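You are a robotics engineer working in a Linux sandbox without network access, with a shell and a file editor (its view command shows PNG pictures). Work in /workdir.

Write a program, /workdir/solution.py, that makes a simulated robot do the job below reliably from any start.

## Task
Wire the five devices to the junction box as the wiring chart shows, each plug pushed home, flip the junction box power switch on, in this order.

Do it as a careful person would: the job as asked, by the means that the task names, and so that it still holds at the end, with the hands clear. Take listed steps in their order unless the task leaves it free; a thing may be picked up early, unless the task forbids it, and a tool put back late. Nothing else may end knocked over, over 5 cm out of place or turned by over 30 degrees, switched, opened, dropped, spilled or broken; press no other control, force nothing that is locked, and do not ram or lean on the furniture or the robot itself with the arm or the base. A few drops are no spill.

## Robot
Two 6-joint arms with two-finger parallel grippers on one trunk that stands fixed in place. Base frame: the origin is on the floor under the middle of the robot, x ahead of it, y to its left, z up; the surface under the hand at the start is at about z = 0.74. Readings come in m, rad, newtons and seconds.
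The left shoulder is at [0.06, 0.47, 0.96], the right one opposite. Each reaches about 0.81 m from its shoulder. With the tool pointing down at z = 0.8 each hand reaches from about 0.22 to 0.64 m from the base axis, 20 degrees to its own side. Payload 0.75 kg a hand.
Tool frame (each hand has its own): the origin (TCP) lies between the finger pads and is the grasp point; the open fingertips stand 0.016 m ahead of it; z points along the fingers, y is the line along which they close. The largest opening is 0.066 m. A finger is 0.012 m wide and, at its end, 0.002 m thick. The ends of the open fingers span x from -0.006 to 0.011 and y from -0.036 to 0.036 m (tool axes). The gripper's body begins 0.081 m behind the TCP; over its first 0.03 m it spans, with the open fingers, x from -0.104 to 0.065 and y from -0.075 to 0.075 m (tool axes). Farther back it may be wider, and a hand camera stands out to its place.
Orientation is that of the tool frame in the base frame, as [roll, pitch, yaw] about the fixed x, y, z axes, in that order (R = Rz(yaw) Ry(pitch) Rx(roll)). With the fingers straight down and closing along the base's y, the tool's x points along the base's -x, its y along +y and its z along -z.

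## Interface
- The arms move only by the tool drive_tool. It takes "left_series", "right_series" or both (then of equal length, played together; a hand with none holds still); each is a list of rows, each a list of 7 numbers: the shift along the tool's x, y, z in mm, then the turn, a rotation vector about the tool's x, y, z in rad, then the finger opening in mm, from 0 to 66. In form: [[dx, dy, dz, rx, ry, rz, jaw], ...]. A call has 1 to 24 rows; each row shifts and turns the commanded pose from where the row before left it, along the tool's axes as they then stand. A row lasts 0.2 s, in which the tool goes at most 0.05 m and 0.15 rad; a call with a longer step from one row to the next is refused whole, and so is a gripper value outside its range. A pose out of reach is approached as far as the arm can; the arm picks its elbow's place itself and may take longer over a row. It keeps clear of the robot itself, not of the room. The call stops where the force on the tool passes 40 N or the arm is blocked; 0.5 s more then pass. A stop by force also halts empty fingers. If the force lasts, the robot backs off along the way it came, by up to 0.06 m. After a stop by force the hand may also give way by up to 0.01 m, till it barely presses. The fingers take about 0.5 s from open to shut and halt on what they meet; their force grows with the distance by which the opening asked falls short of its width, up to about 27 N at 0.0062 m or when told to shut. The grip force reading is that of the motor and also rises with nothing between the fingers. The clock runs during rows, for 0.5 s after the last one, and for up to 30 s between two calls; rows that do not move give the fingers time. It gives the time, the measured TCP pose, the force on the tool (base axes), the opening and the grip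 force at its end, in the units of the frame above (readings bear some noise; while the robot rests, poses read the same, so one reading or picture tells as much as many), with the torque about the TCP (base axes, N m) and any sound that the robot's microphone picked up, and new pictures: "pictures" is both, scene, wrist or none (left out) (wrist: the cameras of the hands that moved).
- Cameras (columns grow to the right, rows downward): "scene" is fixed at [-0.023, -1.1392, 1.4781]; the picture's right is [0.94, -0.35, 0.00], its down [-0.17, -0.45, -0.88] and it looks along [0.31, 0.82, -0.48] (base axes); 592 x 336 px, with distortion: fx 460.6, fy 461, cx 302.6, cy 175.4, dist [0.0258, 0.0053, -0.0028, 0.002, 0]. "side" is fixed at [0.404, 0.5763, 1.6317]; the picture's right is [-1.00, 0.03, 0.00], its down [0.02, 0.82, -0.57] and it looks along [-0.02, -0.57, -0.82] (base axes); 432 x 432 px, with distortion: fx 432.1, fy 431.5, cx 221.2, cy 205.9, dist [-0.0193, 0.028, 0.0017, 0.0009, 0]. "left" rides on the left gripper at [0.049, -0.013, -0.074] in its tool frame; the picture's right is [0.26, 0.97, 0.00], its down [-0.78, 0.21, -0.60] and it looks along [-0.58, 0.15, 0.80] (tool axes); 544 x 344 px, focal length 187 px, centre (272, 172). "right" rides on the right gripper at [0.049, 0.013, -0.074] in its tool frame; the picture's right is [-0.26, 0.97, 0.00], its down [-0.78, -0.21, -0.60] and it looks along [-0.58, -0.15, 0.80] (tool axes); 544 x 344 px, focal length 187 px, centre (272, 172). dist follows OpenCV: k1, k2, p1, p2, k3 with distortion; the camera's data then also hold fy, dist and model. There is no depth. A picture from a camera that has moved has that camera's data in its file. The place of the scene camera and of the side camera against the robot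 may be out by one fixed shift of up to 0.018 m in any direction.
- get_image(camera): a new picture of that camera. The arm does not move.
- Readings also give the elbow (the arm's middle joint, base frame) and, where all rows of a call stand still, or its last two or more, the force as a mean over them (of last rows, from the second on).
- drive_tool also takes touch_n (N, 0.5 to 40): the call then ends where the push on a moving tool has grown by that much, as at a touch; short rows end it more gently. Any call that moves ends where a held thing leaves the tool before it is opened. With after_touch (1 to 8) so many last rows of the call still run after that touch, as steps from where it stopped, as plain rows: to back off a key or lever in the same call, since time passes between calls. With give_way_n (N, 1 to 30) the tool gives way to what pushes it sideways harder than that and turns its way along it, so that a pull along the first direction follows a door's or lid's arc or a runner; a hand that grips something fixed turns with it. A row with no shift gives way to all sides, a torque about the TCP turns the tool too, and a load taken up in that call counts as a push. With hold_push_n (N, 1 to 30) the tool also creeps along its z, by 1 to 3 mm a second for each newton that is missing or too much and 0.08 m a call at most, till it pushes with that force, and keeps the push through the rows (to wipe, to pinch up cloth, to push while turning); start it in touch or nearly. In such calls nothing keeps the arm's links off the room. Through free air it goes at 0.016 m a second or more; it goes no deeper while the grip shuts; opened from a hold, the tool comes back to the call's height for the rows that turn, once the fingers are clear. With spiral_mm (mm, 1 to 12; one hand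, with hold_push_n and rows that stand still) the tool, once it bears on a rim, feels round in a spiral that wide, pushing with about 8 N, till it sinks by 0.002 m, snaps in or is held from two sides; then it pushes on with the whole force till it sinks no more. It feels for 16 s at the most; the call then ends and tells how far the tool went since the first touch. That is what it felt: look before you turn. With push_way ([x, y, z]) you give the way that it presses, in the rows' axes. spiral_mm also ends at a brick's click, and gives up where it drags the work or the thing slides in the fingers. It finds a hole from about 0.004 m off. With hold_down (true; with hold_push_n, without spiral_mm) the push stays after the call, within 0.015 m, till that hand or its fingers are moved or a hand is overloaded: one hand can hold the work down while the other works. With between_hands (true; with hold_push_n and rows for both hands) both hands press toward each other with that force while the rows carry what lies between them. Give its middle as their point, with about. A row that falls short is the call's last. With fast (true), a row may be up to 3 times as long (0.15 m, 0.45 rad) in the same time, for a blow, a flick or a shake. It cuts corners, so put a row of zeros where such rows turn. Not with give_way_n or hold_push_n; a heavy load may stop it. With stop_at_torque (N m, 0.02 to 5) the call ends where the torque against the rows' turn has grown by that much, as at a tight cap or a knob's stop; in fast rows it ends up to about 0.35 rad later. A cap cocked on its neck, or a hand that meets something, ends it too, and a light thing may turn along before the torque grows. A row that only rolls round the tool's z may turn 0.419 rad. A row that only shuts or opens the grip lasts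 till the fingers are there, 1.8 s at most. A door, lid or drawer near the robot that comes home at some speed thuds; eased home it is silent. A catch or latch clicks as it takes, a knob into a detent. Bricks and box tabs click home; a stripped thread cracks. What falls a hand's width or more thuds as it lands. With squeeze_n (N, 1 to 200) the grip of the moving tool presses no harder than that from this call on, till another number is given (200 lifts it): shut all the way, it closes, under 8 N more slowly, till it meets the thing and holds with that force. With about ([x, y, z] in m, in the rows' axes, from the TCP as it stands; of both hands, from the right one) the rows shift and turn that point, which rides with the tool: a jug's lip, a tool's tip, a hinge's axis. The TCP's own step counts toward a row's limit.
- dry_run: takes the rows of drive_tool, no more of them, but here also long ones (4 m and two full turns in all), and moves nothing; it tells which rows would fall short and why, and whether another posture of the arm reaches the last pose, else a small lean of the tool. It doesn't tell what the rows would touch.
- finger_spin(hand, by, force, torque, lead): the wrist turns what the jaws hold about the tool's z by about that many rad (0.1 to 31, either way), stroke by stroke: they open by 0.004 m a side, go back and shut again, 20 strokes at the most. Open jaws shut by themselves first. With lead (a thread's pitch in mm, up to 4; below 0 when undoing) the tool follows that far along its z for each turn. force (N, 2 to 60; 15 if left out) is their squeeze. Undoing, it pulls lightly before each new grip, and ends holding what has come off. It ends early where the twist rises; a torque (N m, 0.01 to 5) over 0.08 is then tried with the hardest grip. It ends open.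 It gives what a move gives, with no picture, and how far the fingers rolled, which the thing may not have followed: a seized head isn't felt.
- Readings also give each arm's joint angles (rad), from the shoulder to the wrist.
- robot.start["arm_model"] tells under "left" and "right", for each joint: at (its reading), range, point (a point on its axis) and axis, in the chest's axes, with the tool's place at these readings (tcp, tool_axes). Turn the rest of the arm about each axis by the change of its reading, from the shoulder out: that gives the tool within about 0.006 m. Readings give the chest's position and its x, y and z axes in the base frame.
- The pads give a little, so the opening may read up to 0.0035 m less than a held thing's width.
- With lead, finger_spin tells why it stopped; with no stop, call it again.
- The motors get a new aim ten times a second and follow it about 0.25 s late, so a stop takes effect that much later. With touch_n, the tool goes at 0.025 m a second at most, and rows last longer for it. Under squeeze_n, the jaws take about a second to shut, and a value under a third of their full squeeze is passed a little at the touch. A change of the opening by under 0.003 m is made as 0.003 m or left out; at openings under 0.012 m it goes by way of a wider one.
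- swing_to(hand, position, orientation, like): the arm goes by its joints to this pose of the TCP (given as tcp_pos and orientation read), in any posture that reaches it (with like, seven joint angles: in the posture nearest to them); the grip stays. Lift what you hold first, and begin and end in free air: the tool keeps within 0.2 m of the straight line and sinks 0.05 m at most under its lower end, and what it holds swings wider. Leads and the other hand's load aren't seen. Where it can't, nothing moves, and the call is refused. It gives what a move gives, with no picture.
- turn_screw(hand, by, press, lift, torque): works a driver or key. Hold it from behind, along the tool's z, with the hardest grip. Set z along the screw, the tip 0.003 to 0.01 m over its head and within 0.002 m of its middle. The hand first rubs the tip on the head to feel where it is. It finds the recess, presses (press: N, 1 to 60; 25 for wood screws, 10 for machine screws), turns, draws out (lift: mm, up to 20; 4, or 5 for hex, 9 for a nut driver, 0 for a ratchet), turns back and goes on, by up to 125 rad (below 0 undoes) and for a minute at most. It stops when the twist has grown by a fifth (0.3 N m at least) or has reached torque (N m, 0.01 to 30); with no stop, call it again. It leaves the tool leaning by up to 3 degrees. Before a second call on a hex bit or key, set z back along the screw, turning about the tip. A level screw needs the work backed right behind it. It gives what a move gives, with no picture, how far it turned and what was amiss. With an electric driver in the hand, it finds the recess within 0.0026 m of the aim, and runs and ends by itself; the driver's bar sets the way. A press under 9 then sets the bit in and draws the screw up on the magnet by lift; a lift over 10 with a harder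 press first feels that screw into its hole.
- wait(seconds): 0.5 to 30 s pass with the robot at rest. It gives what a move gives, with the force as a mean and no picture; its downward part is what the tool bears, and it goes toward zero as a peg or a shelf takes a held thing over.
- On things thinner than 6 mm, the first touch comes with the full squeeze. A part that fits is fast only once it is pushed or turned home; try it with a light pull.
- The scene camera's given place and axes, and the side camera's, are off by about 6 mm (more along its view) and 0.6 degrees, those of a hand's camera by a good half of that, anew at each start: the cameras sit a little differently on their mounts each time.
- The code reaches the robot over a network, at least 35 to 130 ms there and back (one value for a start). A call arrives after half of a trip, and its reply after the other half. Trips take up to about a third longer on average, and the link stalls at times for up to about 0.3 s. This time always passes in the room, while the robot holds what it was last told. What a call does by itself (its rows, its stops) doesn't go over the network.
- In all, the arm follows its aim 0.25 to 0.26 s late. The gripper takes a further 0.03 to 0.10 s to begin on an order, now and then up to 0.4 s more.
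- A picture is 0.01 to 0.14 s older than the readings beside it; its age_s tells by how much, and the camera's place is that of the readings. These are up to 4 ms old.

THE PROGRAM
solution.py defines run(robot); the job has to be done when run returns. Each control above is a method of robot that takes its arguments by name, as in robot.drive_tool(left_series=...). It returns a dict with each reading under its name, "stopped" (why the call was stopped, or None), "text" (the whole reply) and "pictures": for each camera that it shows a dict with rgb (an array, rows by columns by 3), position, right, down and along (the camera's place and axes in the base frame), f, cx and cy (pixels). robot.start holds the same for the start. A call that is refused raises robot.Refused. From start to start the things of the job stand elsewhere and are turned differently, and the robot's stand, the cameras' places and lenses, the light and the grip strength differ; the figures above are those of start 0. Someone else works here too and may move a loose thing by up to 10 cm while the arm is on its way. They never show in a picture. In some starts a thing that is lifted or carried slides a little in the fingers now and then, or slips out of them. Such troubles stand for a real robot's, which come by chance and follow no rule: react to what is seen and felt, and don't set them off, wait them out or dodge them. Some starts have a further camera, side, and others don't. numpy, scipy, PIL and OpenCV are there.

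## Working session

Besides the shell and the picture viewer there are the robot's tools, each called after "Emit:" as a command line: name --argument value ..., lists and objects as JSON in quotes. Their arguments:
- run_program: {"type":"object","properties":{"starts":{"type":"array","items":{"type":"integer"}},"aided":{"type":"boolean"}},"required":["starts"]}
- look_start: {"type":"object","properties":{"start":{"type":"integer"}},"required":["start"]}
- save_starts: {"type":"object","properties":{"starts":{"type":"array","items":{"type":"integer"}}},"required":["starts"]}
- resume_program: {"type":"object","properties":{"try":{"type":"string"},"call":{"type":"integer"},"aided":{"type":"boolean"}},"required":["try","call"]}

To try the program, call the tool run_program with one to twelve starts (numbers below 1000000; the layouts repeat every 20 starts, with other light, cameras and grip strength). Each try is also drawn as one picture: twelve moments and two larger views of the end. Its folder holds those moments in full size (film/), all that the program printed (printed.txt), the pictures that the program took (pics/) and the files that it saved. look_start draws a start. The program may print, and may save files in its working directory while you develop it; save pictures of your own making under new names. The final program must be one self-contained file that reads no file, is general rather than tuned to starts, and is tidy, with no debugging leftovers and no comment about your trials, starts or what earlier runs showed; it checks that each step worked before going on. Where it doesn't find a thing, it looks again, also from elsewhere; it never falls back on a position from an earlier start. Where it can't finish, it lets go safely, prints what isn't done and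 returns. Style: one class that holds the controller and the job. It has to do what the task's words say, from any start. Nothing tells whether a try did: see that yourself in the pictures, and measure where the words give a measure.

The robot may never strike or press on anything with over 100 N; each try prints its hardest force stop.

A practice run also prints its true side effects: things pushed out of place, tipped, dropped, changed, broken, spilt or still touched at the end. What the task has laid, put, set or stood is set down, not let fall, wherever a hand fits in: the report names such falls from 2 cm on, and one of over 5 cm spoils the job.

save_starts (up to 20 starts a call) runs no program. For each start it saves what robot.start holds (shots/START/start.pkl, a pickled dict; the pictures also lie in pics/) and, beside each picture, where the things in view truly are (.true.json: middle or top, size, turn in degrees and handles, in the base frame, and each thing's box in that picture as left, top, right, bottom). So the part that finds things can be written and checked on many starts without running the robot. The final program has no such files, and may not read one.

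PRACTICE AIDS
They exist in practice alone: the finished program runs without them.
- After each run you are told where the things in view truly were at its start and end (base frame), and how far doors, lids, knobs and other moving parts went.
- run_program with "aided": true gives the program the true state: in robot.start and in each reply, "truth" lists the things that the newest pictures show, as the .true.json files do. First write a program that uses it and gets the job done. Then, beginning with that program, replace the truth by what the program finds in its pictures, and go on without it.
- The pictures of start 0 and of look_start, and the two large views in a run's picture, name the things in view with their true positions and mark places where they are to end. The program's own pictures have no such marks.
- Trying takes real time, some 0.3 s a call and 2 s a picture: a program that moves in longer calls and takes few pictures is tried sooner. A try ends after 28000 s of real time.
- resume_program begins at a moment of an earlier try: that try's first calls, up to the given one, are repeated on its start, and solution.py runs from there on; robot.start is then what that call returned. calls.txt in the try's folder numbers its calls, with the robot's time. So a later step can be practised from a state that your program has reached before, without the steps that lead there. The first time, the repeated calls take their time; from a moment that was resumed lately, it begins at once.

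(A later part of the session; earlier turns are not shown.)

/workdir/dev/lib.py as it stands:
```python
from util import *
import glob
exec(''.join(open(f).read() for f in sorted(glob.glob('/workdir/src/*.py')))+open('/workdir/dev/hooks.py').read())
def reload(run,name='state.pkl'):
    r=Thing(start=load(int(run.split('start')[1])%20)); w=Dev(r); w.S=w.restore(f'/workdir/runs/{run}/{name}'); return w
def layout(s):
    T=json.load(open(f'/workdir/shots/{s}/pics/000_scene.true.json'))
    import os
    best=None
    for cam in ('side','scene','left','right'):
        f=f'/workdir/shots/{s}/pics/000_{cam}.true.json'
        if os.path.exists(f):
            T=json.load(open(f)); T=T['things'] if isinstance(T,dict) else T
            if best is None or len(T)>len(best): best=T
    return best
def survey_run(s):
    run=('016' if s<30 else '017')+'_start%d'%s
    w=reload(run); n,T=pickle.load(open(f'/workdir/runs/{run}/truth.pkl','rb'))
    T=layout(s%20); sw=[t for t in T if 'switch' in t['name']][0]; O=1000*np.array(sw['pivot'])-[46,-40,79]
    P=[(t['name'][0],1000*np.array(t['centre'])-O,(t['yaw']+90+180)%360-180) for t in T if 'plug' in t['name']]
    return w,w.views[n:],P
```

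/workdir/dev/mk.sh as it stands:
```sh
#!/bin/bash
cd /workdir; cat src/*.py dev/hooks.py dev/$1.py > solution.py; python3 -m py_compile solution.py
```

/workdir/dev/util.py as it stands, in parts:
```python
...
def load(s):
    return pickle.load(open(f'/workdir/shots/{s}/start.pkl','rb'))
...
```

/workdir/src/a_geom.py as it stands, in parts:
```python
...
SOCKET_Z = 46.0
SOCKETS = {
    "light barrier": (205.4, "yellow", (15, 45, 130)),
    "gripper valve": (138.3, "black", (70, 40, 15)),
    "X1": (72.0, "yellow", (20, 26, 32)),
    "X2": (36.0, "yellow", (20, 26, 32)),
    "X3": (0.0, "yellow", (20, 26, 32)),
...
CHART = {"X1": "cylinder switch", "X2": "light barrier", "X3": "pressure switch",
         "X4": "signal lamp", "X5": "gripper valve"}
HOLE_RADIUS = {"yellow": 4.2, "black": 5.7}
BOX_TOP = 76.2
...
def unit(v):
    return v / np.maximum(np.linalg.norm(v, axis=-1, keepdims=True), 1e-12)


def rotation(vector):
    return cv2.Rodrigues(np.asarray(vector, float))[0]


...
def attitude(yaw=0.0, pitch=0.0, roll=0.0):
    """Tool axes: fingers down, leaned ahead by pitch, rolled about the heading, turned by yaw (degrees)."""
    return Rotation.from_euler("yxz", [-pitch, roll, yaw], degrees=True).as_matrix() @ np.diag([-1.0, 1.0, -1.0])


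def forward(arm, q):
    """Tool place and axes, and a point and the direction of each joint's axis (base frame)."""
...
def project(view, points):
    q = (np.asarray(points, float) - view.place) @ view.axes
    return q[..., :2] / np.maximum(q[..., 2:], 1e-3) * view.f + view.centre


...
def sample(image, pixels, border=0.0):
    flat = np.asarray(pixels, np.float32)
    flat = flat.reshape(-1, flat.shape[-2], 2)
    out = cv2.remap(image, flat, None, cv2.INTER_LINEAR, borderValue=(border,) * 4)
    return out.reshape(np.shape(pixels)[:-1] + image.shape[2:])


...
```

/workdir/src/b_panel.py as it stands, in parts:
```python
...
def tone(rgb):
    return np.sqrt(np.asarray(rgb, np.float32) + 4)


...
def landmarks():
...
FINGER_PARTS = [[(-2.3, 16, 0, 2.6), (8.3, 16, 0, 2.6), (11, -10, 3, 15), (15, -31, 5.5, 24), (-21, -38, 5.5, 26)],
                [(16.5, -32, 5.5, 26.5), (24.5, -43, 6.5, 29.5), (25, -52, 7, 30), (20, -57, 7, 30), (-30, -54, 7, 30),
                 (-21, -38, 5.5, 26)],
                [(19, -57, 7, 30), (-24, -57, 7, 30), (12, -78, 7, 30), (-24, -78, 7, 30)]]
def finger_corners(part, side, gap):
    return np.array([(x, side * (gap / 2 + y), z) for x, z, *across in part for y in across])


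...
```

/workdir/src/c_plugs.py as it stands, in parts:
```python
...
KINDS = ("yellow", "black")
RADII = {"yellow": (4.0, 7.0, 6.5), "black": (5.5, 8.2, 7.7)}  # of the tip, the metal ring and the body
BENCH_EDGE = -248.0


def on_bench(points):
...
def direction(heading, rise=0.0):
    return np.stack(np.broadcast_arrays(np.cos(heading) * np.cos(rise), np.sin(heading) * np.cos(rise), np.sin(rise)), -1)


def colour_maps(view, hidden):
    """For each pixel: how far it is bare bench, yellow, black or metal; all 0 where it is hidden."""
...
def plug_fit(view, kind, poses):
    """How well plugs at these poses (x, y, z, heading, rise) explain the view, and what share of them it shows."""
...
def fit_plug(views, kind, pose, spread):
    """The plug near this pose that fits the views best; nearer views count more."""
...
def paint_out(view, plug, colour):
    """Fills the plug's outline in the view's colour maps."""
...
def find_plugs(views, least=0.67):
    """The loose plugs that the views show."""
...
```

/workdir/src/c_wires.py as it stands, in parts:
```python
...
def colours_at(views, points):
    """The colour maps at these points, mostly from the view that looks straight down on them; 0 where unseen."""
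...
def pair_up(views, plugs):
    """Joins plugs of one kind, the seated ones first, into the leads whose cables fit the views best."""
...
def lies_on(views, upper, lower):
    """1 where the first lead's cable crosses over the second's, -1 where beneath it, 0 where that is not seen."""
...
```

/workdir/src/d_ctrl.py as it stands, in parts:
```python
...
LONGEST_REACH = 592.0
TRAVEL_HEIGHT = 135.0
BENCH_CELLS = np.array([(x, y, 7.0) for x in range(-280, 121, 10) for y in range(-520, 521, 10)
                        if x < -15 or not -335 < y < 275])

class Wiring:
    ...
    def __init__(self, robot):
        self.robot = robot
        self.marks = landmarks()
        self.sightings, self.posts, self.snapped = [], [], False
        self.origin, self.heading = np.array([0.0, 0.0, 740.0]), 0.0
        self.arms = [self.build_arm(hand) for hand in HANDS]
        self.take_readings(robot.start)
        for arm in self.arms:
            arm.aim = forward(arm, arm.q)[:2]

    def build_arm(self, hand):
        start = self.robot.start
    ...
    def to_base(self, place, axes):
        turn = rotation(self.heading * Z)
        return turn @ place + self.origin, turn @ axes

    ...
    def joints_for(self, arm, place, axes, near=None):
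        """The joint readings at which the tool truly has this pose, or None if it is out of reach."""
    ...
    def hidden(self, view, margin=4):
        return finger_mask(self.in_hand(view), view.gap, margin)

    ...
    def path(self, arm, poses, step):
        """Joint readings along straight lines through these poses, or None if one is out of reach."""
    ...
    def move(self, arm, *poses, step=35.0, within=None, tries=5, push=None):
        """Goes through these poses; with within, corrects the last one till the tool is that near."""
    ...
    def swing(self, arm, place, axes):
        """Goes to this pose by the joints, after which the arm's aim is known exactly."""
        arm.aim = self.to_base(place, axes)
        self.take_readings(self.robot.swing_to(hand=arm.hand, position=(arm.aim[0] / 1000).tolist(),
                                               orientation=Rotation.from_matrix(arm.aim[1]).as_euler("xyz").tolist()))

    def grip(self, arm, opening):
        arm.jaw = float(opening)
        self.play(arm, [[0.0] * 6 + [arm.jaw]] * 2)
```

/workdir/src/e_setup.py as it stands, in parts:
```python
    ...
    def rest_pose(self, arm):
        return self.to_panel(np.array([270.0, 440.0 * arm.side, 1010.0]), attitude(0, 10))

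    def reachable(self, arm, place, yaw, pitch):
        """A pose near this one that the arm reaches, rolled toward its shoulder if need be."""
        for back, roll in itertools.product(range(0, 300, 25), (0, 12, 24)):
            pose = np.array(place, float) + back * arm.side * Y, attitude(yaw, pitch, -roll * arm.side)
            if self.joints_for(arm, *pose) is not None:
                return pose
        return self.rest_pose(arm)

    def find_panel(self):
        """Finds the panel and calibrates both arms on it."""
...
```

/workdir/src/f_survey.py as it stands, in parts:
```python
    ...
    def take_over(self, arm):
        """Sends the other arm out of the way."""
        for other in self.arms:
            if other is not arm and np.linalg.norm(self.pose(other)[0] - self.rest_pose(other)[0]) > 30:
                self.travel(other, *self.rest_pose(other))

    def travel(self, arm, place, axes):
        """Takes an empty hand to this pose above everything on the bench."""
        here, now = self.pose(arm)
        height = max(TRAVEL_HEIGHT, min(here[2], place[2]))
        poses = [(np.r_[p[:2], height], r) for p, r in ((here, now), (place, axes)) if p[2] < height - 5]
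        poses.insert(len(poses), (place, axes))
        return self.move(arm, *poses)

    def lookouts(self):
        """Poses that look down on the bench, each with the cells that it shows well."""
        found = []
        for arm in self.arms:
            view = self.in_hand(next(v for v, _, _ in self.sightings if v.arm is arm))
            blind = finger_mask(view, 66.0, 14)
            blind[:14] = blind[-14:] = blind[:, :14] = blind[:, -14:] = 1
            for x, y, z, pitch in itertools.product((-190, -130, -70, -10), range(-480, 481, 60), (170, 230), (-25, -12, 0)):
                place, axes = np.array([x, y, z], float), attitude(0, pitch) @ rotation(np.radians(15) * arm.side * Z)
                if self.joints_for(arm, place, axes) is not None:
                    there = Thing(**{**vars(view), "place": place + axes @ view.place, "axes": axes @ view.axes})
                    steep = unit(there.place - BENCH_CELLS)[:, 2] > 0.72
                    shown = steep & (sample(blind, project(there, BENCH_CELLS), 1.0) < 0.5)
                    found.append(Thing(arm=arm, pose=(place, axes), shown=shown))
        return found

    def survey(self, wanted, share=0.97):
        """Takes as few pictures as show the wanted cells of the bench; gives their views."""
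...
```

View /workdir/v/m1.png

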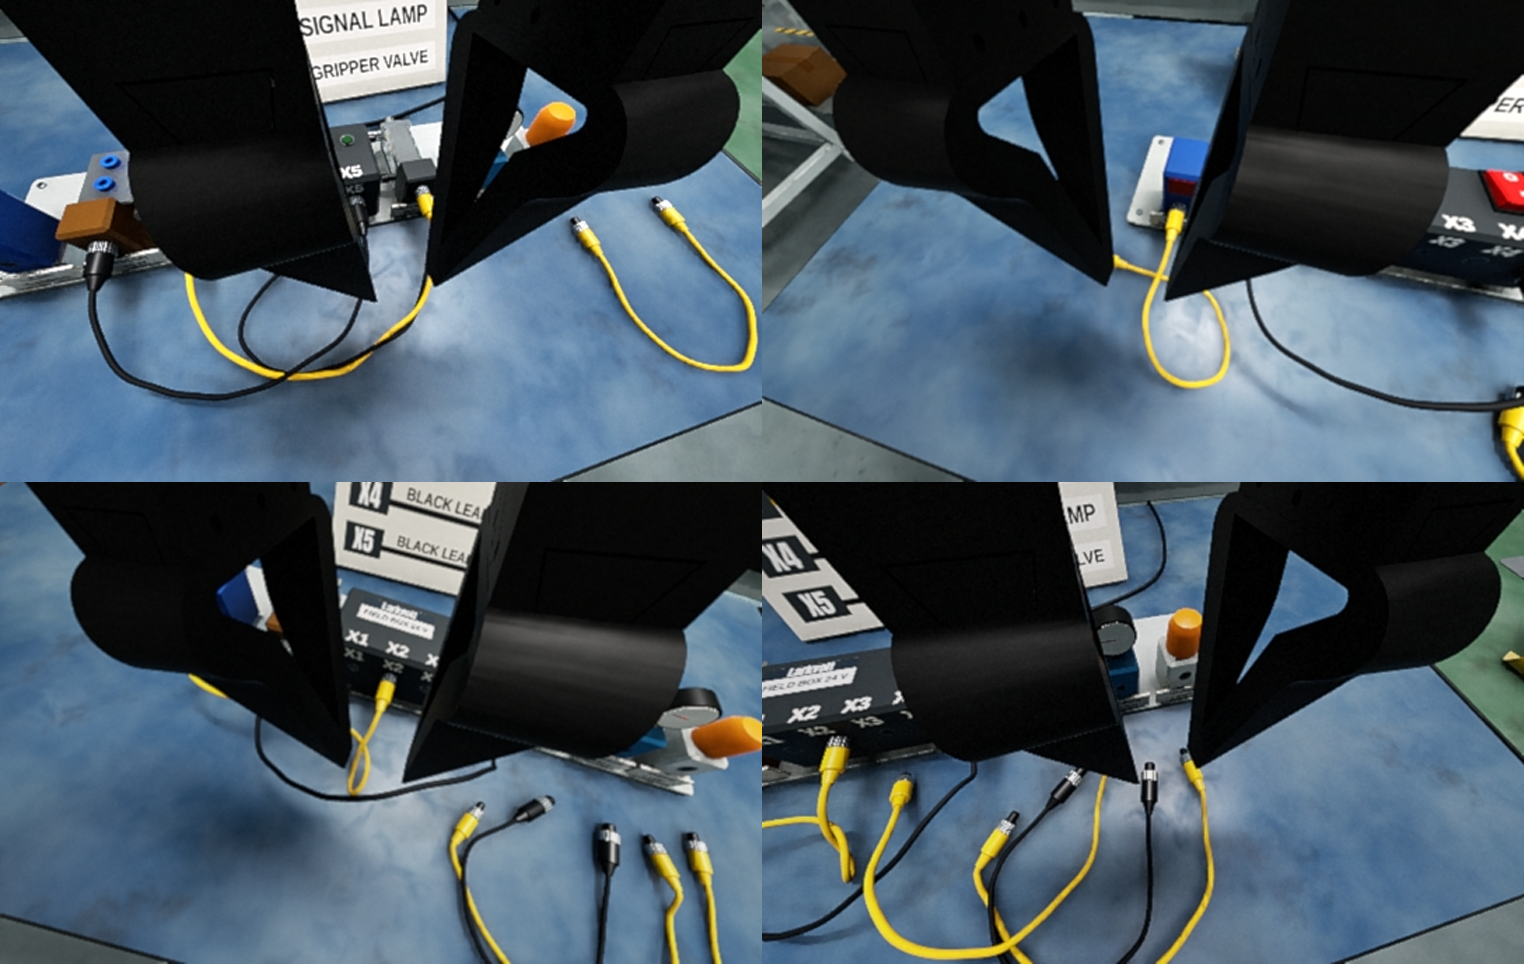

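```bash
cd /workdir; cat >> src/c_plugs.py <<'E'


def seated_plug(name):
    y, kind, _ = SOCKETS[name]
    return Thing(kind=kind, pose=np.array([HOME, y, SOCKET_Z, 0, 0]), score=1.0, socket=name)


def seat_gap(view, name, hidden):
    """How clearly the view shows a plug's ring at this socket, and how far that stands out (mm); None if unseen."""
    y, kind, _ = SOCKETS[name]
    _, ring, body = RADII[kind]
    middle = np.array([HOME + 6, y, SOCKET_Z])
    across = unit(np.cross(X, view.place - middle))
    gaps = np.arange(-4, 11, 0.5)
    arcs = np.array([[s * X + r * (np.sin(a) * across + np.cos(a) * np.cross(across, X)) for s in stations
                      for a in np.linspace(-0.9, 0.9, 7)] for r, stations in ((body, (-1, -2, -3.5, -7)), (ring, (1, 2, 3.5, 6)))])
    pixels = project(view, middle + arcs.reshape(-1, 3) - gaps[:, None, None] * X)
    if sample(hidden, pixels[4:-8], 1.0).max() > 0.1 or unit(view.place - middle)[2] < 0.5:
        return None
    rgb = sample(view.rgb, pixels).reshape(len(gaps), 2, -1, 3) + 12.0
    level = np.log(rgb[..., 2] / rgb[..., 0] if kind == "yellow" else rgb.mean(-1)).mean(-1)
    step = level[:, 1] - level[:, 0]
    return step.max(), gaps[step.argmax()]
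E
python3 - <<'E'
s=open('/workdir/src/c_plugs.py').read()
s=s.replace('BENCH_EDGE = -248.0\n','BENCH_EDGE = -248.0\nTOUCH, HOME = -24.0, -14.0  # where a plug\'s middle is as its tip meets the socket, and when it is home\n')
open('/workdir/src/c_plugs.py','w').write(s)
E
cat > src/c_zhand.py <<'E'


# ---------------------------------------------------------------- room for the hand

# The panel's parts and the chart, as opposite corners.
FIXTURES = np.array([[(-5, -324, -50), (135, 265, 7)], [(-6, -305, 0), (0, 240, 29)], [(0, -295, 0), (134, 226, 120)],
                     [(140, -250, 0), (300, 250, 280)]], float)
HAND_BLOCKS = [((-38, -78, -100), (25, 78, -74)), ((40, -36, -95), (65, 36, -70)), ((-105, -26, -138), (-38, 26, -97))]


def hand_points(gap):
    """Points all over the hand (tool frame)."""
    shares = np.linspace(0, 1, 7)[:, None]
    points = [a + shares * (b - a) for side, part in itertools.product((1, -1), FINGER_PARTS)
              for a, b in itertools.combinations(finger_corners(part, side, gap), 2)]
    points += [np.array(list(itertools.product(*np.linspace(low, high, 6).T))) for low, high in HAND_BLOCKS]
    return np.concatenate(points)


def clearance(points, seated):
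    """How near the points come to the panel and to the plugs in these sockets."""
    beyond = np.maximum(FIXTURES[:, None, 0] - points, points - FIXTURES[:, None, 1])
    nearest = np.linalg.norm(np.maximum(beyond, 0), axis=-1).min()
    for name in seated:
        axis = np.clip(points, (HOME - 20, SOCKETS[name][0], SOCKET_Z), (0, SOCKETS[name][0], SOCKET_Z))
        nearest = min(nearest, np.linalg.norm(points - axis, axis=1).min() - RADII[SOCKETS[name][1]][2])
    return nearest


def plug_axes(pose):
    return rotation(pose[3] * Z) @ rotation(-pose[4] * Y)


def hold_for(kind, pitch):
    """The tool's place and axes in the frame of a plug that it has taken off the bench at this pitch."""
    lean = np.radians(pitch)
    reach = 16 * np.cos(lean) + max(8.3 * np.sin(lean), -2.3 * np.sin(lean)) + 0.5
    return np.array([-1 - 16 * np.sin(lean), 0, reach - RADII[kind][1]]), attitude(0, pitch)


def tool_at(hold, pose, roll=0.0):
    """The tool's pose when the held plug has this pose and is rolled about its axis (degrees)."""
    axes = plug_axes(pose) @ rotation(np.radians(roll) * X)
    return np.asarray(pose[:3], float) + axes @ hold[0], axes @ hold[1]


def raised(pose, height):
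    return pose[0] + height * Z, pose[1]
E
python3 - <<'E'
s=open('/workdir/src/f_survey.py').read()
a=s.index('    def travel'); b=s.index('    def lookouts')
s=s[:a]+'''    def travel(self, arm, place, axes):
        """Takes an empty hand to this pose, above everything on the bench."""
        arm.trim = np.zeros(3)
        here, now = self.pose(arm)
        height = max(TRAVEL_HEIGHT, min(here[2], place[2]))
        up, over = ([(np.r_[p[:2], height], r)] * bool(p[2] < height - 5) for p, r in ((here, now), (place, axes)))
        for way in (up + over, up + [self.rest_pose(arm)] + over):
            if self.path(arm, way + [(place, axes)], 35.0):
                return self.move(arm, *way, (place, axes))
        self.move(arm, (here + 60 * Z, now))
        self.swing(arm, *self.rest_pose(arm))
        return self.move(arm, *over, (place, axes))

'''+s[b:]
a=s.index('    def survey')
s=s[:a]+'''    def survey(self, wanted, share=0.97, shun=()):
        """Takes as few pictures as show the wanted cells of the bench, from other posts than those to shun."""
        self.posts = self.posts or self.lookouts()
        posts = [post for post in self.posts
                 if all(np.linalg.norm(post.pose[0] - view.post.pose[0]) > 70 or post.arm is not view.arm for view in shun)]
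        left = wanted & np.any([post.shown for post in posts], axis=0)
        chosen, enough = [], (1 - share) * left.sum()
        while left.sum() > enough:
            chosen.append(max(posts, key=lambda post: (post.shown & left).sum()))
            left &= ~chosen[-1].shown
        views = []
        for arm in sorted(self.arms, key=lambda a: a.side * self.to_base(*self.pose(a))[0][1]):
            for post in sorted((p for p in chosen if p.arm is arm), key=lambda p: arm.side * p.pose[0][1] * (-1 if views else 1)):
                self.take_over(arm)
                arm.jaw = 66.0
                self.travel(arm, *post.pose)
                views.append(self.look_at_bench(arm))
                views[-1].post = post
        return views

    def look_at_bench(self, arm):
        """A view with its colour maps, in which the fingers and the seated plugs are blanked out."""
        view = self.look(arm)
        view.maps = colour_maps(view, self.hidden(view))
        for name in self.seated:
            paint_out(view, seated_plug(name), (0, 0, 0, 0))
        view.soft = cv2.GaussianBlur(view.maps, (0, 0), 0.6)
        return view

    def find_leads(self):
        """The leads that still have a loose plug; None where the plugs seen don't match the empty sockets."""
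        wanted = np.ones(len(BENCH_CELLS), bool)
        if self.leads:
            known = np.concatenate([np.linspace(lead.plugs[0].pose[:2], lead.plugs[1].pose[:2], 9) for lead in self.leads]
                                   + [lead.path[:, :2] for lead in self.leads if lead.path is not None])
            wanted = np.linalg.norm(BENCH_CELLS[:, None, :2] - known, axis=-1).min(1) < 75
        views = []
        for attempt in range(3):
            views += self.survey(wanted | (attempt > 0), shun=views)
            plugs = sorted(find_plugs(views), key=lambda plug: -plug.score)
            found = {kind: [plug for plug in plugs if plug.kind == kind] for kind in KINDS}
            if any(plug.score > 0.72 for kind in KINDS for plug in found[kind][self.empty_sockets(kind):]):
                self.check_seats()
            if all(len(found[kind]) >= self.empty_sockets(kind) for kind in KINDS):
                self.views, self.leads = views, []
                for kind in KINDS:
                    begun = [seated_plug(name) for name in self.seated
                             if SOCKETS[name][1] == kind and PARTNER[name] not in self.seated]
                    self.leads += pair_up(views, begun + found[kind][:self.empty_sockets(kind)])
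                return self.leads
        return None

    def empty_sockets(self, kind):
        return sum(name not in self.seated for name in SOCKETS if SOCKETS[name][1] == kind)

    def check_seats(self):
        """Looks at the seated plugs; those that aren't there any more are struck off. Gives those that stand out."""
        unseen, proud = set(self.seated), []
        for arm, y in itertools.product(self.arms, (170, 36, -36, -140, -240, 100, -200)):
            pose = self.reachable(arm, (-45, y, 125), 0, 25)
            if abs(pose[0][1] - y) > 80 or not any(abs(SOCKETS[name][0] - pose[0][1]) < 110 for name in unseen):
                continue
            self.take_over(arm)
            arm.jaw = 66.0
            self.travel(arm, *pose)
            view = self.look(arm)
            for name in sorted(unseen):
                seen = seat_gap(view, name, self.hidden(view))
                if seen:
                    unseen.remove(name)
                    if seen[0] < 0.5:
                        self.seated.remove(name)
                    elif seen[1] > 3:
                        proud.append(name)
        return proud
'''
open('/workdir/src/f_survey.py','w').write(s)
s=open('/workdir/src/a_geom.py').read()
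s=s.replace('HOLE_RADIUS =','PARTNER = {**CHART, **{device: port for port, device in CHART.items()}}\nHOLE_RADIUS =')
open('/workdir/src/a_geom.py','w').write(s)
s=open('/workdir/src/d_ctrl.py').read()
s=s.replace("self.sightings, self.posts, self.snapped = [], [], False\n","self.sightings, self.posts, self.views, self.leads = [], [], [], []\n        self.seated, self.snapped, self.setbacks = set(), False, 0\n")
s=s.replace("TRAVEL_HEIGHT = 135.0\n","TRAVEL_HEIGHT = 135.0\nCARRY_HEIGHT = 66.0\n")
open('/workdir/src/d_ctrl.py','w').write(s)
E
cat > src/g_job.py <<'E'

    # ------------------------------------------------------------ planning

    def next_step(self):
        """The plug to take next and its socket: a lead that is begun is finished, and the topmost goes first."""
        for lead in self.leads:
            if lead.plugs[0].socket:
                return lead.plugs[1], PARTNER[lead.plugs[0].socket]
        steps = []
        for kind in KINDS:
            leads = sorted((lead for lead in self.leads if lead.kind == kind), key=lambda l: sum(p.pose[1] for p in l.plugs))
            pairs = sorted((sorted(pair, key=lambda name: SOCKETS[name][0]) for pair in CHART.items()
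                            if SOCKETS[pair[0]][1] == kind and pair[0] not in self.seated),
                           key=lambda pair: sum(SOCKETS[name][0] for name in pair))
            for lead, (right_socket, left_socket) in zip(leads, pairs):
                right, left = sorted(lead.plugs, key=lambda plug: plug.pose[1])
                spread_left, spread_right = SOCKETS[left_socket][0] - right.pose[1], left.pose[1] - SOCKETS[right_socket][0]
                covered = sum(lies_on(self.views, other, lead) > 0 for other in self.leads)
                steps.append((1000 * covered + abs(left.pose[1] + right.pose[1]) / 2,
                              (left, left_socket) if spread_left > spread_right else (right, right_socket)))
        return min(steps, key=lambda step: step[0])[1]

    def reaches(self, arm, *poses):
        return all(self.joints_for(arm, *pose, near=arm.rest) is not None for pose in poses)

    def can_take(self, arm, plug, hold):
        place, axes = tool_at(hold, plug.pose)
        points = hand_points(2 * RADII[plug.kind][2] + 8) @ axes.T + place
        return (min(clearance(points + height * Z, self.seated) for height in range(0, 60, 8)) > 1.5
                and self.reaches(arm, (place, axes), raised((place, axes), TRAVEL_HEIGHT - place[2])))

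    def roll_for(self, arm, hold, name):
        """The least roll with which the arm reaches this socket, or None."""
        y = SOCKETS[name][0]
        for roll in -arm.side * np.array([0, 7, 14, 21]):
            if self.reaches(arm, tool_at(hold, (HOME + 8, y, SOCKET_Z, 0, 0), roll), tool_at(hold, (-35, y, CARRY_HEIGHT + 5, 0, 0), roll)):
                return roll
        return None

    def direct_way(self, plug, name):
        """The arm, pitch and roll with which one hand takes this plug and puts it in, or None."""
        ways = []
        for arm, pitch in itertools.product(self.arms, (20, 27, 34, 15)):
            hold = hold_for(plug.kind, pitch)
            roll = self.roll_for(arm, hold, name)
            if roll is not None and self.can_take(arm, plug, hold):
                across = -arm.side * (SOCKETS[name][0] + plug.pose[1] + 2 * self.origin[1])
                ways.append((abs(roll) + abs(pitch - 20) + across / 100, (arm, pitch, roll)))
        return min(ways, key=lambda way: way[0])[1] if ways else None

    def free_spot(self, arm, plug, hold, name):
        """Where this arm can lay the plug down so that it can be taken to its socket from there, or None."""
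        spots = np.array(list(itertools.product(range(-200, -65, 15), range(-400, 401, 15), [RADII[plug.kind][1]],
                                                np.radians([0, -30, 30, -60, 60]), [0])))
        about = np.array(list(itertools.product(range(-30, 31, 6), range(-24, 25, 4), [0])))
        points = spots[:, None, :3] + about @ np.array([plug_axes(spot).T for spot in spots])
        clutter = 1 - colours_at(self.views, points)[..., 0].mean(1)
        cost = (600 * clutter + 0.3 * np.linalg.norm(spots[:, :2] - plug.pose[:2], axis=1)
                + 0.1 * np.abs(spots[:, 1] - SOCKETS[name][0]) + 25 * np.abs(spots[:, 3]))
        if PARTNER[name] in self.seated:
            tails = spots[:, :2] - 50 * direction(spots[:, 3])[:, :2]
            cost[np.linalg.norm(tails - (HOME - 50, SOCKETS[PARTNER[name]][0]), axis=1) > 0.75 * CABLE_LENGTH] = np.inf
        for spot in spots[np.argsort(cost)[:np.isfinite(cost).sum()]]:
            there = Thing(kind=plug.kind, pose=spot)
            if self.can_take(arm, there, hold) and all(
                    self.direct_way(Thing(kind=plug.kind, pose=spot + shift), name)
                    for shift in ((0, 15, 0, 0.3, 0), (0, -15, 0, -0.3, 0))):
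                return spot
        return None

    # ------------------------------------------------------------ handling plugs

    def take(self, arm, plug, pitch):
        """Picks the plug up; gives the hold on it, or None if it wasn't there or wasn't gripped."""
        hold, width = hold_for(plug.kind, pitch), 2 * RADII[plug.kind][2]
        self.take_over(arm)
        arm.jaw = 0.0
        if not self.travel(arm, *raised(tool_at(hold, plug.pose), 95)):
            return None
        views = [self.look_at_bench(arm)]
        found = [p for p in find_plugs(views, 0.6) if p.kind == plug.kind and np.linalg.norm(p.pose[:2] - plug.pose[:2]) < 12]
        plug = fit_plug(views + self.views, plug.kind, found[0].pose if found else plug.pose, (2, 2, 2, 0.06, 0.05))
        if plug_fit(views[0], plug.kind, plug.pose[None])[0] < 0.58 or not self.can_take(arm, plug, hold):
            return None
        if not self.move(arm, raised(tool_at(hold, plug.pose), 60), raised(tool_at(hold, plug.pose), 26), step=15):
            return None
        self.grip(arm, width + (8, 5, 12)[self.setbacks % 3])
        views.append(self.look_at_bench(arm))
        plug = fit_plug(views, plug.kind, plug.pose, (1.5, 1.5, 1, 0.04, 0.03))
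        if plug_fit(views[1], plug.kind, plug.pose[None])[0] < 0.5:
            return None
        if plug.pose[2] < RADII[plug.kind][1] + 3:
            plug.pose[2], plug.pose[4] = RADII[plug.kind][1], 0.0
        grasp = tool_at(hold, plug.pose)
        if not (self.move(arm, raised(grasp, 16), step=8, within=1.2, tries=2) and self.move(arm, raised(grasp, -2.5), step=6)):
            return None
        self.grip(arm, 0)
        if not self.holds(arm, plug.kind):
            self.let_go(arm, plug.kind)
            return None
        place, axes = self.pose(arm)
        offset = plug_axes(plug.pose).T @ (place - plug.pose[:3])
        return np.array([offset[0], 0, max(hold[0][2], offset[2] - 2)]), hold[1]

    @staticmethod
    def holds(arm, kind):
        return -2.3 < arm.gap - 2 * RADII[kind][2] < 0.8

    def let_go(self, arm, kind):
        """Eases off, opens the fingers and draws them up."""
        self.move(arm, self.pose(arm))
        self.grip(arm, max(arm.gap, 2 * RADII[kind][2]) + 7)
        place, axes = self.pose(arm)
        self.move(arm, (place + 50 * Z - 8 * axes[:, 2], axes), step=15)

    def carry(self, arm, hold, goal, roll=0.0):
        """Lifts the held plug over the cables and brings it above the goal, keeping away from the panel."""
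        arm.trim = np.zeros(3)
        place, axes = self.pose(arm)
        lifted = np.r_[place[:2], CARRY_HEIGHT + hold[0][2]]
        over, final = tool_at(hold, (*goal[:2], CARRY_HEIGHT, *goal[3:]), roll)
        way = [(lifted, axes), (np.minimum(lifted, (-70, np.inf, np.inf)), axes), (np.minimum(over, (-85, np.inf, np.inf)), final)]
        if abs(over[1] - lifted[1]) < 25:
            way = way[:1]
        return self.move(arm, *way, (over, final), step=18)

    def lay_down(self, arm, kind, hold, spot):
        if self.carry(arm, hold, spot):
            self.move(arm, raised(tool_at(hold, spot), 12), step=12)
            self.move(arm, tool_at(hold, spot), step=5)
        self.let_go(arm, kind)

    def push_in(self, arm, hold, name, roll, offset):
        """Pushes the held plug at the socket, ever harder while it gives; True once it has snapped home."""
        def at(depth):
            return tool_at(hold, (TOUCH + depth, SOCKETS[name][0] + offset[0], SOCKET_Z + offset[1], 0, 0), roll)

        self.snapped, depths = False, []
        arm.trim = np.zeros(3)
        if not self.move(arm, at(-5), step=6, within=0.9, tries=4):
            return False
        for force in range(0, 36, 5):
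            free = self.move(arm, at(depths[-1] + 2 if depths else 1), step=5, push=force * X)
            depths.append(self.pose(arm)[0][0] - at(0)[0][0])
            if self.snapped or not free or depths[-1] > 15 or (force >= 15 and depths[-1] < min(depths[-3] + 0.9, 6)):
                break
        self.depths = depths
        return self.snapped

    def connect(self, plug, name):
        """One try at bringing this plug into this socket, or to where that can be done."""
        way = self.direct_way(plug, name)
        if way is None:
            return self.shift(plug, name)
        arm, pitch, roll = way
        hold = self.take(arm, plug, pitch)
        if hold is None:
            return False
        before = (TOUCH - 14, SOCKETS[name][0], SOCKET_Z, 0, 0)
        if self.carry(arm, hold, before, roll) and self.move(arm, tool_at(hold, before, roll), step=10):
            for offset in ((0, 0), (0, 2.5), (0, -2.5), (2.5, 0), (-2.5, 0), (0, 5), (0, -5)):
                if not self.holds(arm, plug.kind):
                    break
                if self.push_in(arm, hold, name, roll, offset):
                    self.seated.add(name)
                    self.let_go(arm, plug.kind)
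                    return True
            self.move(arm, tool_at(hold, before, roll), step=8)
        spot = self.free_spot(arm, plug, hold, name) if arm.gap > 3 else None
        if spot is None:
            self.let_go(arm, plug.kind)
        else:
            self.lay_down(arm, plug.kind, hold, spot)
        return False

    def shift(self, plug, name):
        """Lays the plug where a hand that reaches its socket can take it."""
        for pitch, arm in itertools.product((20, 30, 10, 0, 42, -12), self.arms):
            hold = hold_for(plug.kind, pitch)
            spot = self.free_spot(arm, plug, hold, name) if self.can_take(arm, plug, hold) else None
            if spot is not None:
                hold = self.take(arm, plug, pitch)
                if hold is not None:
                    self.lay_down(arm, plug.kind, hold, spot)
                return hold is not None
        return False

    def wire(self):
        """Plugs the leads in; True when all plugs are seen to be home."""
        for _ in range(24):
            if len(self.seated) == len(SOCKETS):
                self.check_seats()
                if len(self.seated) == len(SOCKETS):
                    return True
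            if not self.find_leads():
                return False
            self.setbacks = 0 if self.connect(*self.next_step()) else self.setbacks + 1
            if self.setbacks > 3:
                return False
        return False
E
python3 - <<'E'
s=open('/workdir/src/d_ctrl.py').read()
s=s.replace("""            arm.aim = forward(arm, arm.q)[:2]

    def build_arm""","""            arm.aim, arm.rest = forward(arm, arm.q)[:2], arm.q.copy()

    def build_arm""")
open('/workdir/src/d_ctrl.py','w').write(s)
E
cat > dev/hooks.py <<'E'

import pickle, time, sys, traceback
np.set_printoptions(precision=1, suppress=True, linewidth=170, floatmode='maxprec')
def ip(pose): return '(%.0f,%.0f,%.0f h%.0f r%.0f)' % (*pose[:3], (np.degrees(pose[3]) + 180) % 360 - 180, np.degrees(pose[4]))
class Dev(Wiring):
    def __init__(self, robot):
        self.all = []; self.trace = []; self.O = None; self.calls = 0; self.marks_ = {}; self.logf = None
        super().__init__(robot)
    def log(self, *a):
        with open('log.txt', 'a') as f: print('%5.0f #%d' % (self.reply['t'], self.calls), *a, file=f)
    def look(self, arm, *a, **k):
        v = super().look(arm, *a, **k); self.calls += 1; self.all.append(v); v.t = self.reply['t']; v.n = len(self.all) - 1; v.seated = set(self.seated); v.tag = sys._getframe(1).f_code.co_name
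        if v.tag == 'look_at_bench': v.tag = sys._getframe(2).f_code.co_name
        return v
    def take_readings(self, reply):
        super().take_readings(reply); self.calls += reply is not self.robot.start
        self.trace.append(dict(t=reply['t'], n=self.calls, text=reply['text'], q=[a.q.copy() for a in self.arms], F=[a.force for a in self.arms], gap=[a.gap for a in self.arms]))
        heard = reply['text'].partition('heard:')[2].split('\n')[0]
        if reply.get('stopped') or (heard and 'snap' not in heard): self.log('   !!', sys._getframe(3).f_code.co_name, (reply.get('stopped') or '')[:130], heard)
    def dump(self, name='state.pkl'):
        arms = self.arms
        V = [Thing(**{k: x for k, x in vars(v).items() if k not in ('tone', 'picture', 'maps', 'soft', 'post')}) for v in self.all]
        pickle.dump(dict(views=V, arms=arms, origin=self.origin, heading=self.heading, trace=self.trace, sight=[(v.n, a, b) for v, a, b in self.sightings], marks=self.marks_), open(name, 'wb'))
    def mark(self):
        self.marks_[self.calls] = dict(seated=set(self.seated), aims=[a.aim for a in self.arms], jaws=[a.jaw for a in self.arms], n=len(self.all))
    def restore(self, name):
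        S = pickle.load(open(name, 'rb')); self.arms = S['arms']; self.origin = S['origin']; self.heading = S['heading']
        for v in S['views']: v.tone = tone(v.rgb)
        self.all = list(S['views']); self.sightings = [(S['views'][n], a, b) for n, a, b in S['sight']]
        return S
    def report(self):
        e = np.concatenate([np.linalg.norm(project(v, a) - b, axis=1) for v, a, b in self.sightings if len(a)])
        self.log('calibrated', np.percentile(e, [50, 90, 99]).round(2).tolist(), self.origin)
    def truth(self, cam='scene'):
        if 'truth' not in self.robot.start: return []
        d = self.robot.get_image(camera=cam); self.calls += 1; T = d['truth']; T = T['things'] if isinstance(T, dict) else T
        sw = [t for t in T if 'switch' in t['name']]
        if sw: self.O = 1000 * np.array(sw[0]['pivot']) - [46, -40, 79]
        return [np.r_[1000 * np.array(t['centre']) - self.O, np.radians(t['yaw'] + 90), np.radians(t['tilt'] - 90)] for t in T if 'plug' in t['name']] if self.O is not None else []
    def held(self, arm, tag):
        T = self.truth(); p, R = self.pose(arm)
        if T:
            q = min(T, key=lambda q: np.linalg.norm(q[:3] - p)); self.log('   ', tag, ip(q), 'in hand', R.T @ (q[:3] - p), 'gap %.1f' % arm.gap)
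    def find_leads(self):
        self.mark(); n = len(self.all); L = super().find_leads()
        self.log('survey', len(self.all) - n, 'views', L and ['%s %s %s %.2f' % (l.kind[0], l.plugs[0].socket or ip(l.plugs[0].pose), ip(l.plugs[1].pose), l.fit) for l in L], 'min %.2f' % min([p.score for l in L or [] for p in l.plugs] + [1]))
        return L
    def connect(self, plug, name):
        self.log('CONNECT', name, ip(plug.pose)); ok = super().connect(plug, name)
        if not ok: self.log('   FAILED', name)
        return ok
    def take(self, arm, plug, pitch, *a):
        h = super().take(arm, plug, pitch, *a); self.log('    take', arm.hand, pitch, None if h is None else h[0], 'tcp', self.pose(arm)[0], 'gap %.1f' % arm.gap, 'F', arm.force)
        if h is not None: self.held(arm, 'taken')
        return h
    def lay_down(self, arm, kind, hold, spot):
        self.log('    LAY', ip(spot)); return super().lay_down(arm, kind, hold, spot)
    def push_in(self, arm, hold, name, roll, offset):
        if offset == (0, 0): self.held(arm, 'before'); self.look(arm).hold = hold
        self.depths = []; ok = super().push_in(arm, hold, name, roll, offset)
        self.log('    push roll', roll, offset, np.array(self.depths), 'F', arm.force, 'SNAP' * ok); return ok
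    def check_seats(self):
        s = set(self.seated); n = len(self.all); r = super().check_seats(); self.log('seats', len(self.all) - n, 'views; lost', s - self.seated, 'proud', r); return r
    def say(self, arm, tag=''):
        p, R = self.pose(arm)
        extra = [l for l in self.reply['text'].split('\n') if not l.startswith(('left', 'right', 'chest', 't:'))]
        self.log(tag, p, Rotation.from_matrix(R @ np.diag([-1., 1, -1])).as_euler('yxz', degrees=True), 'F', arm.force, 'gap', arm.gap, self.reply['stopped'], extra)
def resume(robot, run, call, name='state.pkl'):
    w = Dev.__new__(Dev); w.robot = robot; w.marks = landmarks(); w.trace = []; w.snapped = False; w.posts = []; w.views = []; w.leads = []; w.setbacks = 0; w.O = None; w.marks_ = {}; w.calls = call
    m = w.restore('/workdir/runs/%s/%s' % (run, name))['marks'][call]; w.seated = m['seated']; w.all = w.all[:m['n']]
    for a, aim, jaw in zip(w.arms, m['aims'], m['jaws']): a.aim, a.jaw, a.trim = aim, jaw, np.zeros(3)
    w.take_readings(robot.start)
    return w
E
sed -i 's/return w,w.views\[n:\],P/return w,w.all[n:],P/' dev/lib.py
cat > dev/e15.py <<'E'
def run(robot):
    w = Dev(robot); t0 = time.time(); ok = False
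    try:
        w.find_panel(); w.report()
        ok = w.wire(); w.mark()
        w.take_over(None)
    except Exception: w.log(traceback.format_exc())
    w.log('END', ok, sorted(set(SOCKETS) - w.seated), 'real %.0f' % (time.time() - t0), [ip(q) for q in w.truth()]); print(ok, sorted(set(SOCKETS) - w.seated))
    w.dump()
E
dev/mk.sh e15; cat > dev/p6.py <<'E'
from lib import *
for s in range(20,40):
    w,V,P=survey_run(s); t=time.time()
    for a in w.arms: a.rest=w.joints_for(a,*w.rest_pose(a),near=a.at)
    for v in V: v.maps=colour_maps(v,w.hidden(v)); v.soft=cv2.GaussianBlur(v.maps,(0,0),0.6)
    w.views=V; w.leads=pickle.load(open('leads.pkl','rb'))[s]; out=[]
    while w.leads:
        plug,name=w.next_step(); lead=[l for l in w.leads if any(p is plug for p in l.plugs)][0]
        for p,n in ((plug,name),([p for p in lead.plugs if p is not plug][0],PARTNER[name])):
            way=w.direct_way(p,n); out.append(n[:2]+':'+('%s%d/%d'%(way[0].hand[0],way[1],way[2]) if way else 'NONE')); w.seated.add(n)
        w.leads=[l for l in w.leads if l is not lead]
    print(s,' '.join(out),'%.0fs'%(time.time()-t))
E
cd dev; python3 p6.py
```

```text
20 si:r20/0 X4:r20/0 X5:r20/0 gr:l20/0 cy:r20/0 X1:l20/0 X2:l20/0 li:l20/0 X3:r20/0 pr:r15/0 1s
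21 cy:r20/0 X1:l20/0 X5:l20/0 gr:l20/0 X3:r20/7 pr:r20/0 X4:r20/0 si:r20/0 X2:l20/0 li:l20/0 1s
22 cy:r20/0 X1:l20/0 X5:l20/0 gr:l20/0 X4:r20/0 si:r20/0 X2:l20/0 li:l20/0 X3:r20/14 pr:r20/0 1s
23 X5:r20/0 gr:l20/0 cy:r20/0 X1:l20/0 X4:r20/0 si:r20/0 X2:l20/0 li:l20/0 X3:r20/14 pr:r20/0 1s
24 si:r20/0 X4:l20/0 X5:l20/0 gr:l20/0 cy:r20/0 X1:l20/0 X3:r20/14 pr:r20/0 X2:NONE li:l20/0 1s
25 X5:l20/0 gr:l20/0 cy:l20/0 X1:l20/0 si:r20/0 X4:l20/0 X3:NONE pr:r20/0 X2:l15/0 li:l20/0 1s
26 si:r20/0 X4:l20/0 cy:l20/-7 X1:l20/0 X5:l20/0 gr:l20/0 X3:r34/21 pr:r20/0 X2:l20/0 li:l20/0 1s
27 si:r20/0 X4:l20/0 cy:r20/0 X1:l20/0 X5:l20/0 gr:l20/0 X3:r27/21 pr:r20/0 X2:l20/0 li:l20/0 1s
28 cy:r27/0 X1:l20/0 si:r20/0 X4:l20/0 X5:l20/0 gr:l20/0 X3:l20/0 pr:r20/0 X2:l15/0 li:l20/0 1s
29 cy:r20/0 X1:l20/0 X5:r20/0 gr:l20/0 X4:r20/0 si:r20/0 X3:r20/0 pr:r20/0 X2:l20/0 li:l20/0 1s
30 cy:r20/0 X1:l20/0 X5:r27/0 gr:l20/0 X4:r20/14 si:r20/0 X2:l20/0 li:l15/0 X3:r20/21 pr:r20/0 1s
31 si:r20/0 X4:l20/0 cy:r20/0 X1:l20/0 X5:l20/0 gr:l15/0 X3:NONE pr:r20/0 X2:NONE li:l15/0 1s
32 cy:r20/0 X1:l20/0 si:r20/0 X4:l20/-7 X5:l20/-14 gr:l20/0 X2:l20/0 li:l20/0 X3:r20/21 pr:r20/0 1s
33 X5:l20/-7 gr:l20/0 X4:r20/0 si:r20/0 cy:r20/0 X1:l20/0 X3:r20/14 pr:r20/0 X2:l15/0 li:l20/0 1s
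34 si:r20/0 X4:r20/0 cy:r20/0 X1:l20/0 X5:l20/-14 gr:l20/0 X3:r20/0 pr:r20/0 X2:l20/0 li:l27/0 1s
35 si:r20/0 X4:l20/0 cy:r34/0 X1:l20/0 X5:l20/0 gr:l20/0 X3:NONE pr:r20/0 X2:NONE li:l20/0 1s
36 cy:r20/0 X1:l20/0 X5:NONE gr:l20/0 X4:r20/0 si:r20/0 X2:l20/-14 li:l20/0 X3:r20/0 pr:r20/0 1s
37 si:r20/0 X4:l20/0 X1:l20/0 cy:r20/0 X5:l20/0 gr:l15/0 X3:r20/14 pr:r15/0 X2:NONE li:l15/0 1s
38 X5:l20/0 gr:l20/0 cy:r20/0 X1:l20/0 si:r20/0 X4:r20/0 X2:l20/0 li:l20/0 X3:r20/14 pr:r20/0 1s
39 X5:l20/0 gr:l20/0 si:NONE X4:NONE cy:l20/-7 X1:l20/0 X3:NONE pr:r20/0 X2:l20/0 li:l20/0 1s
```

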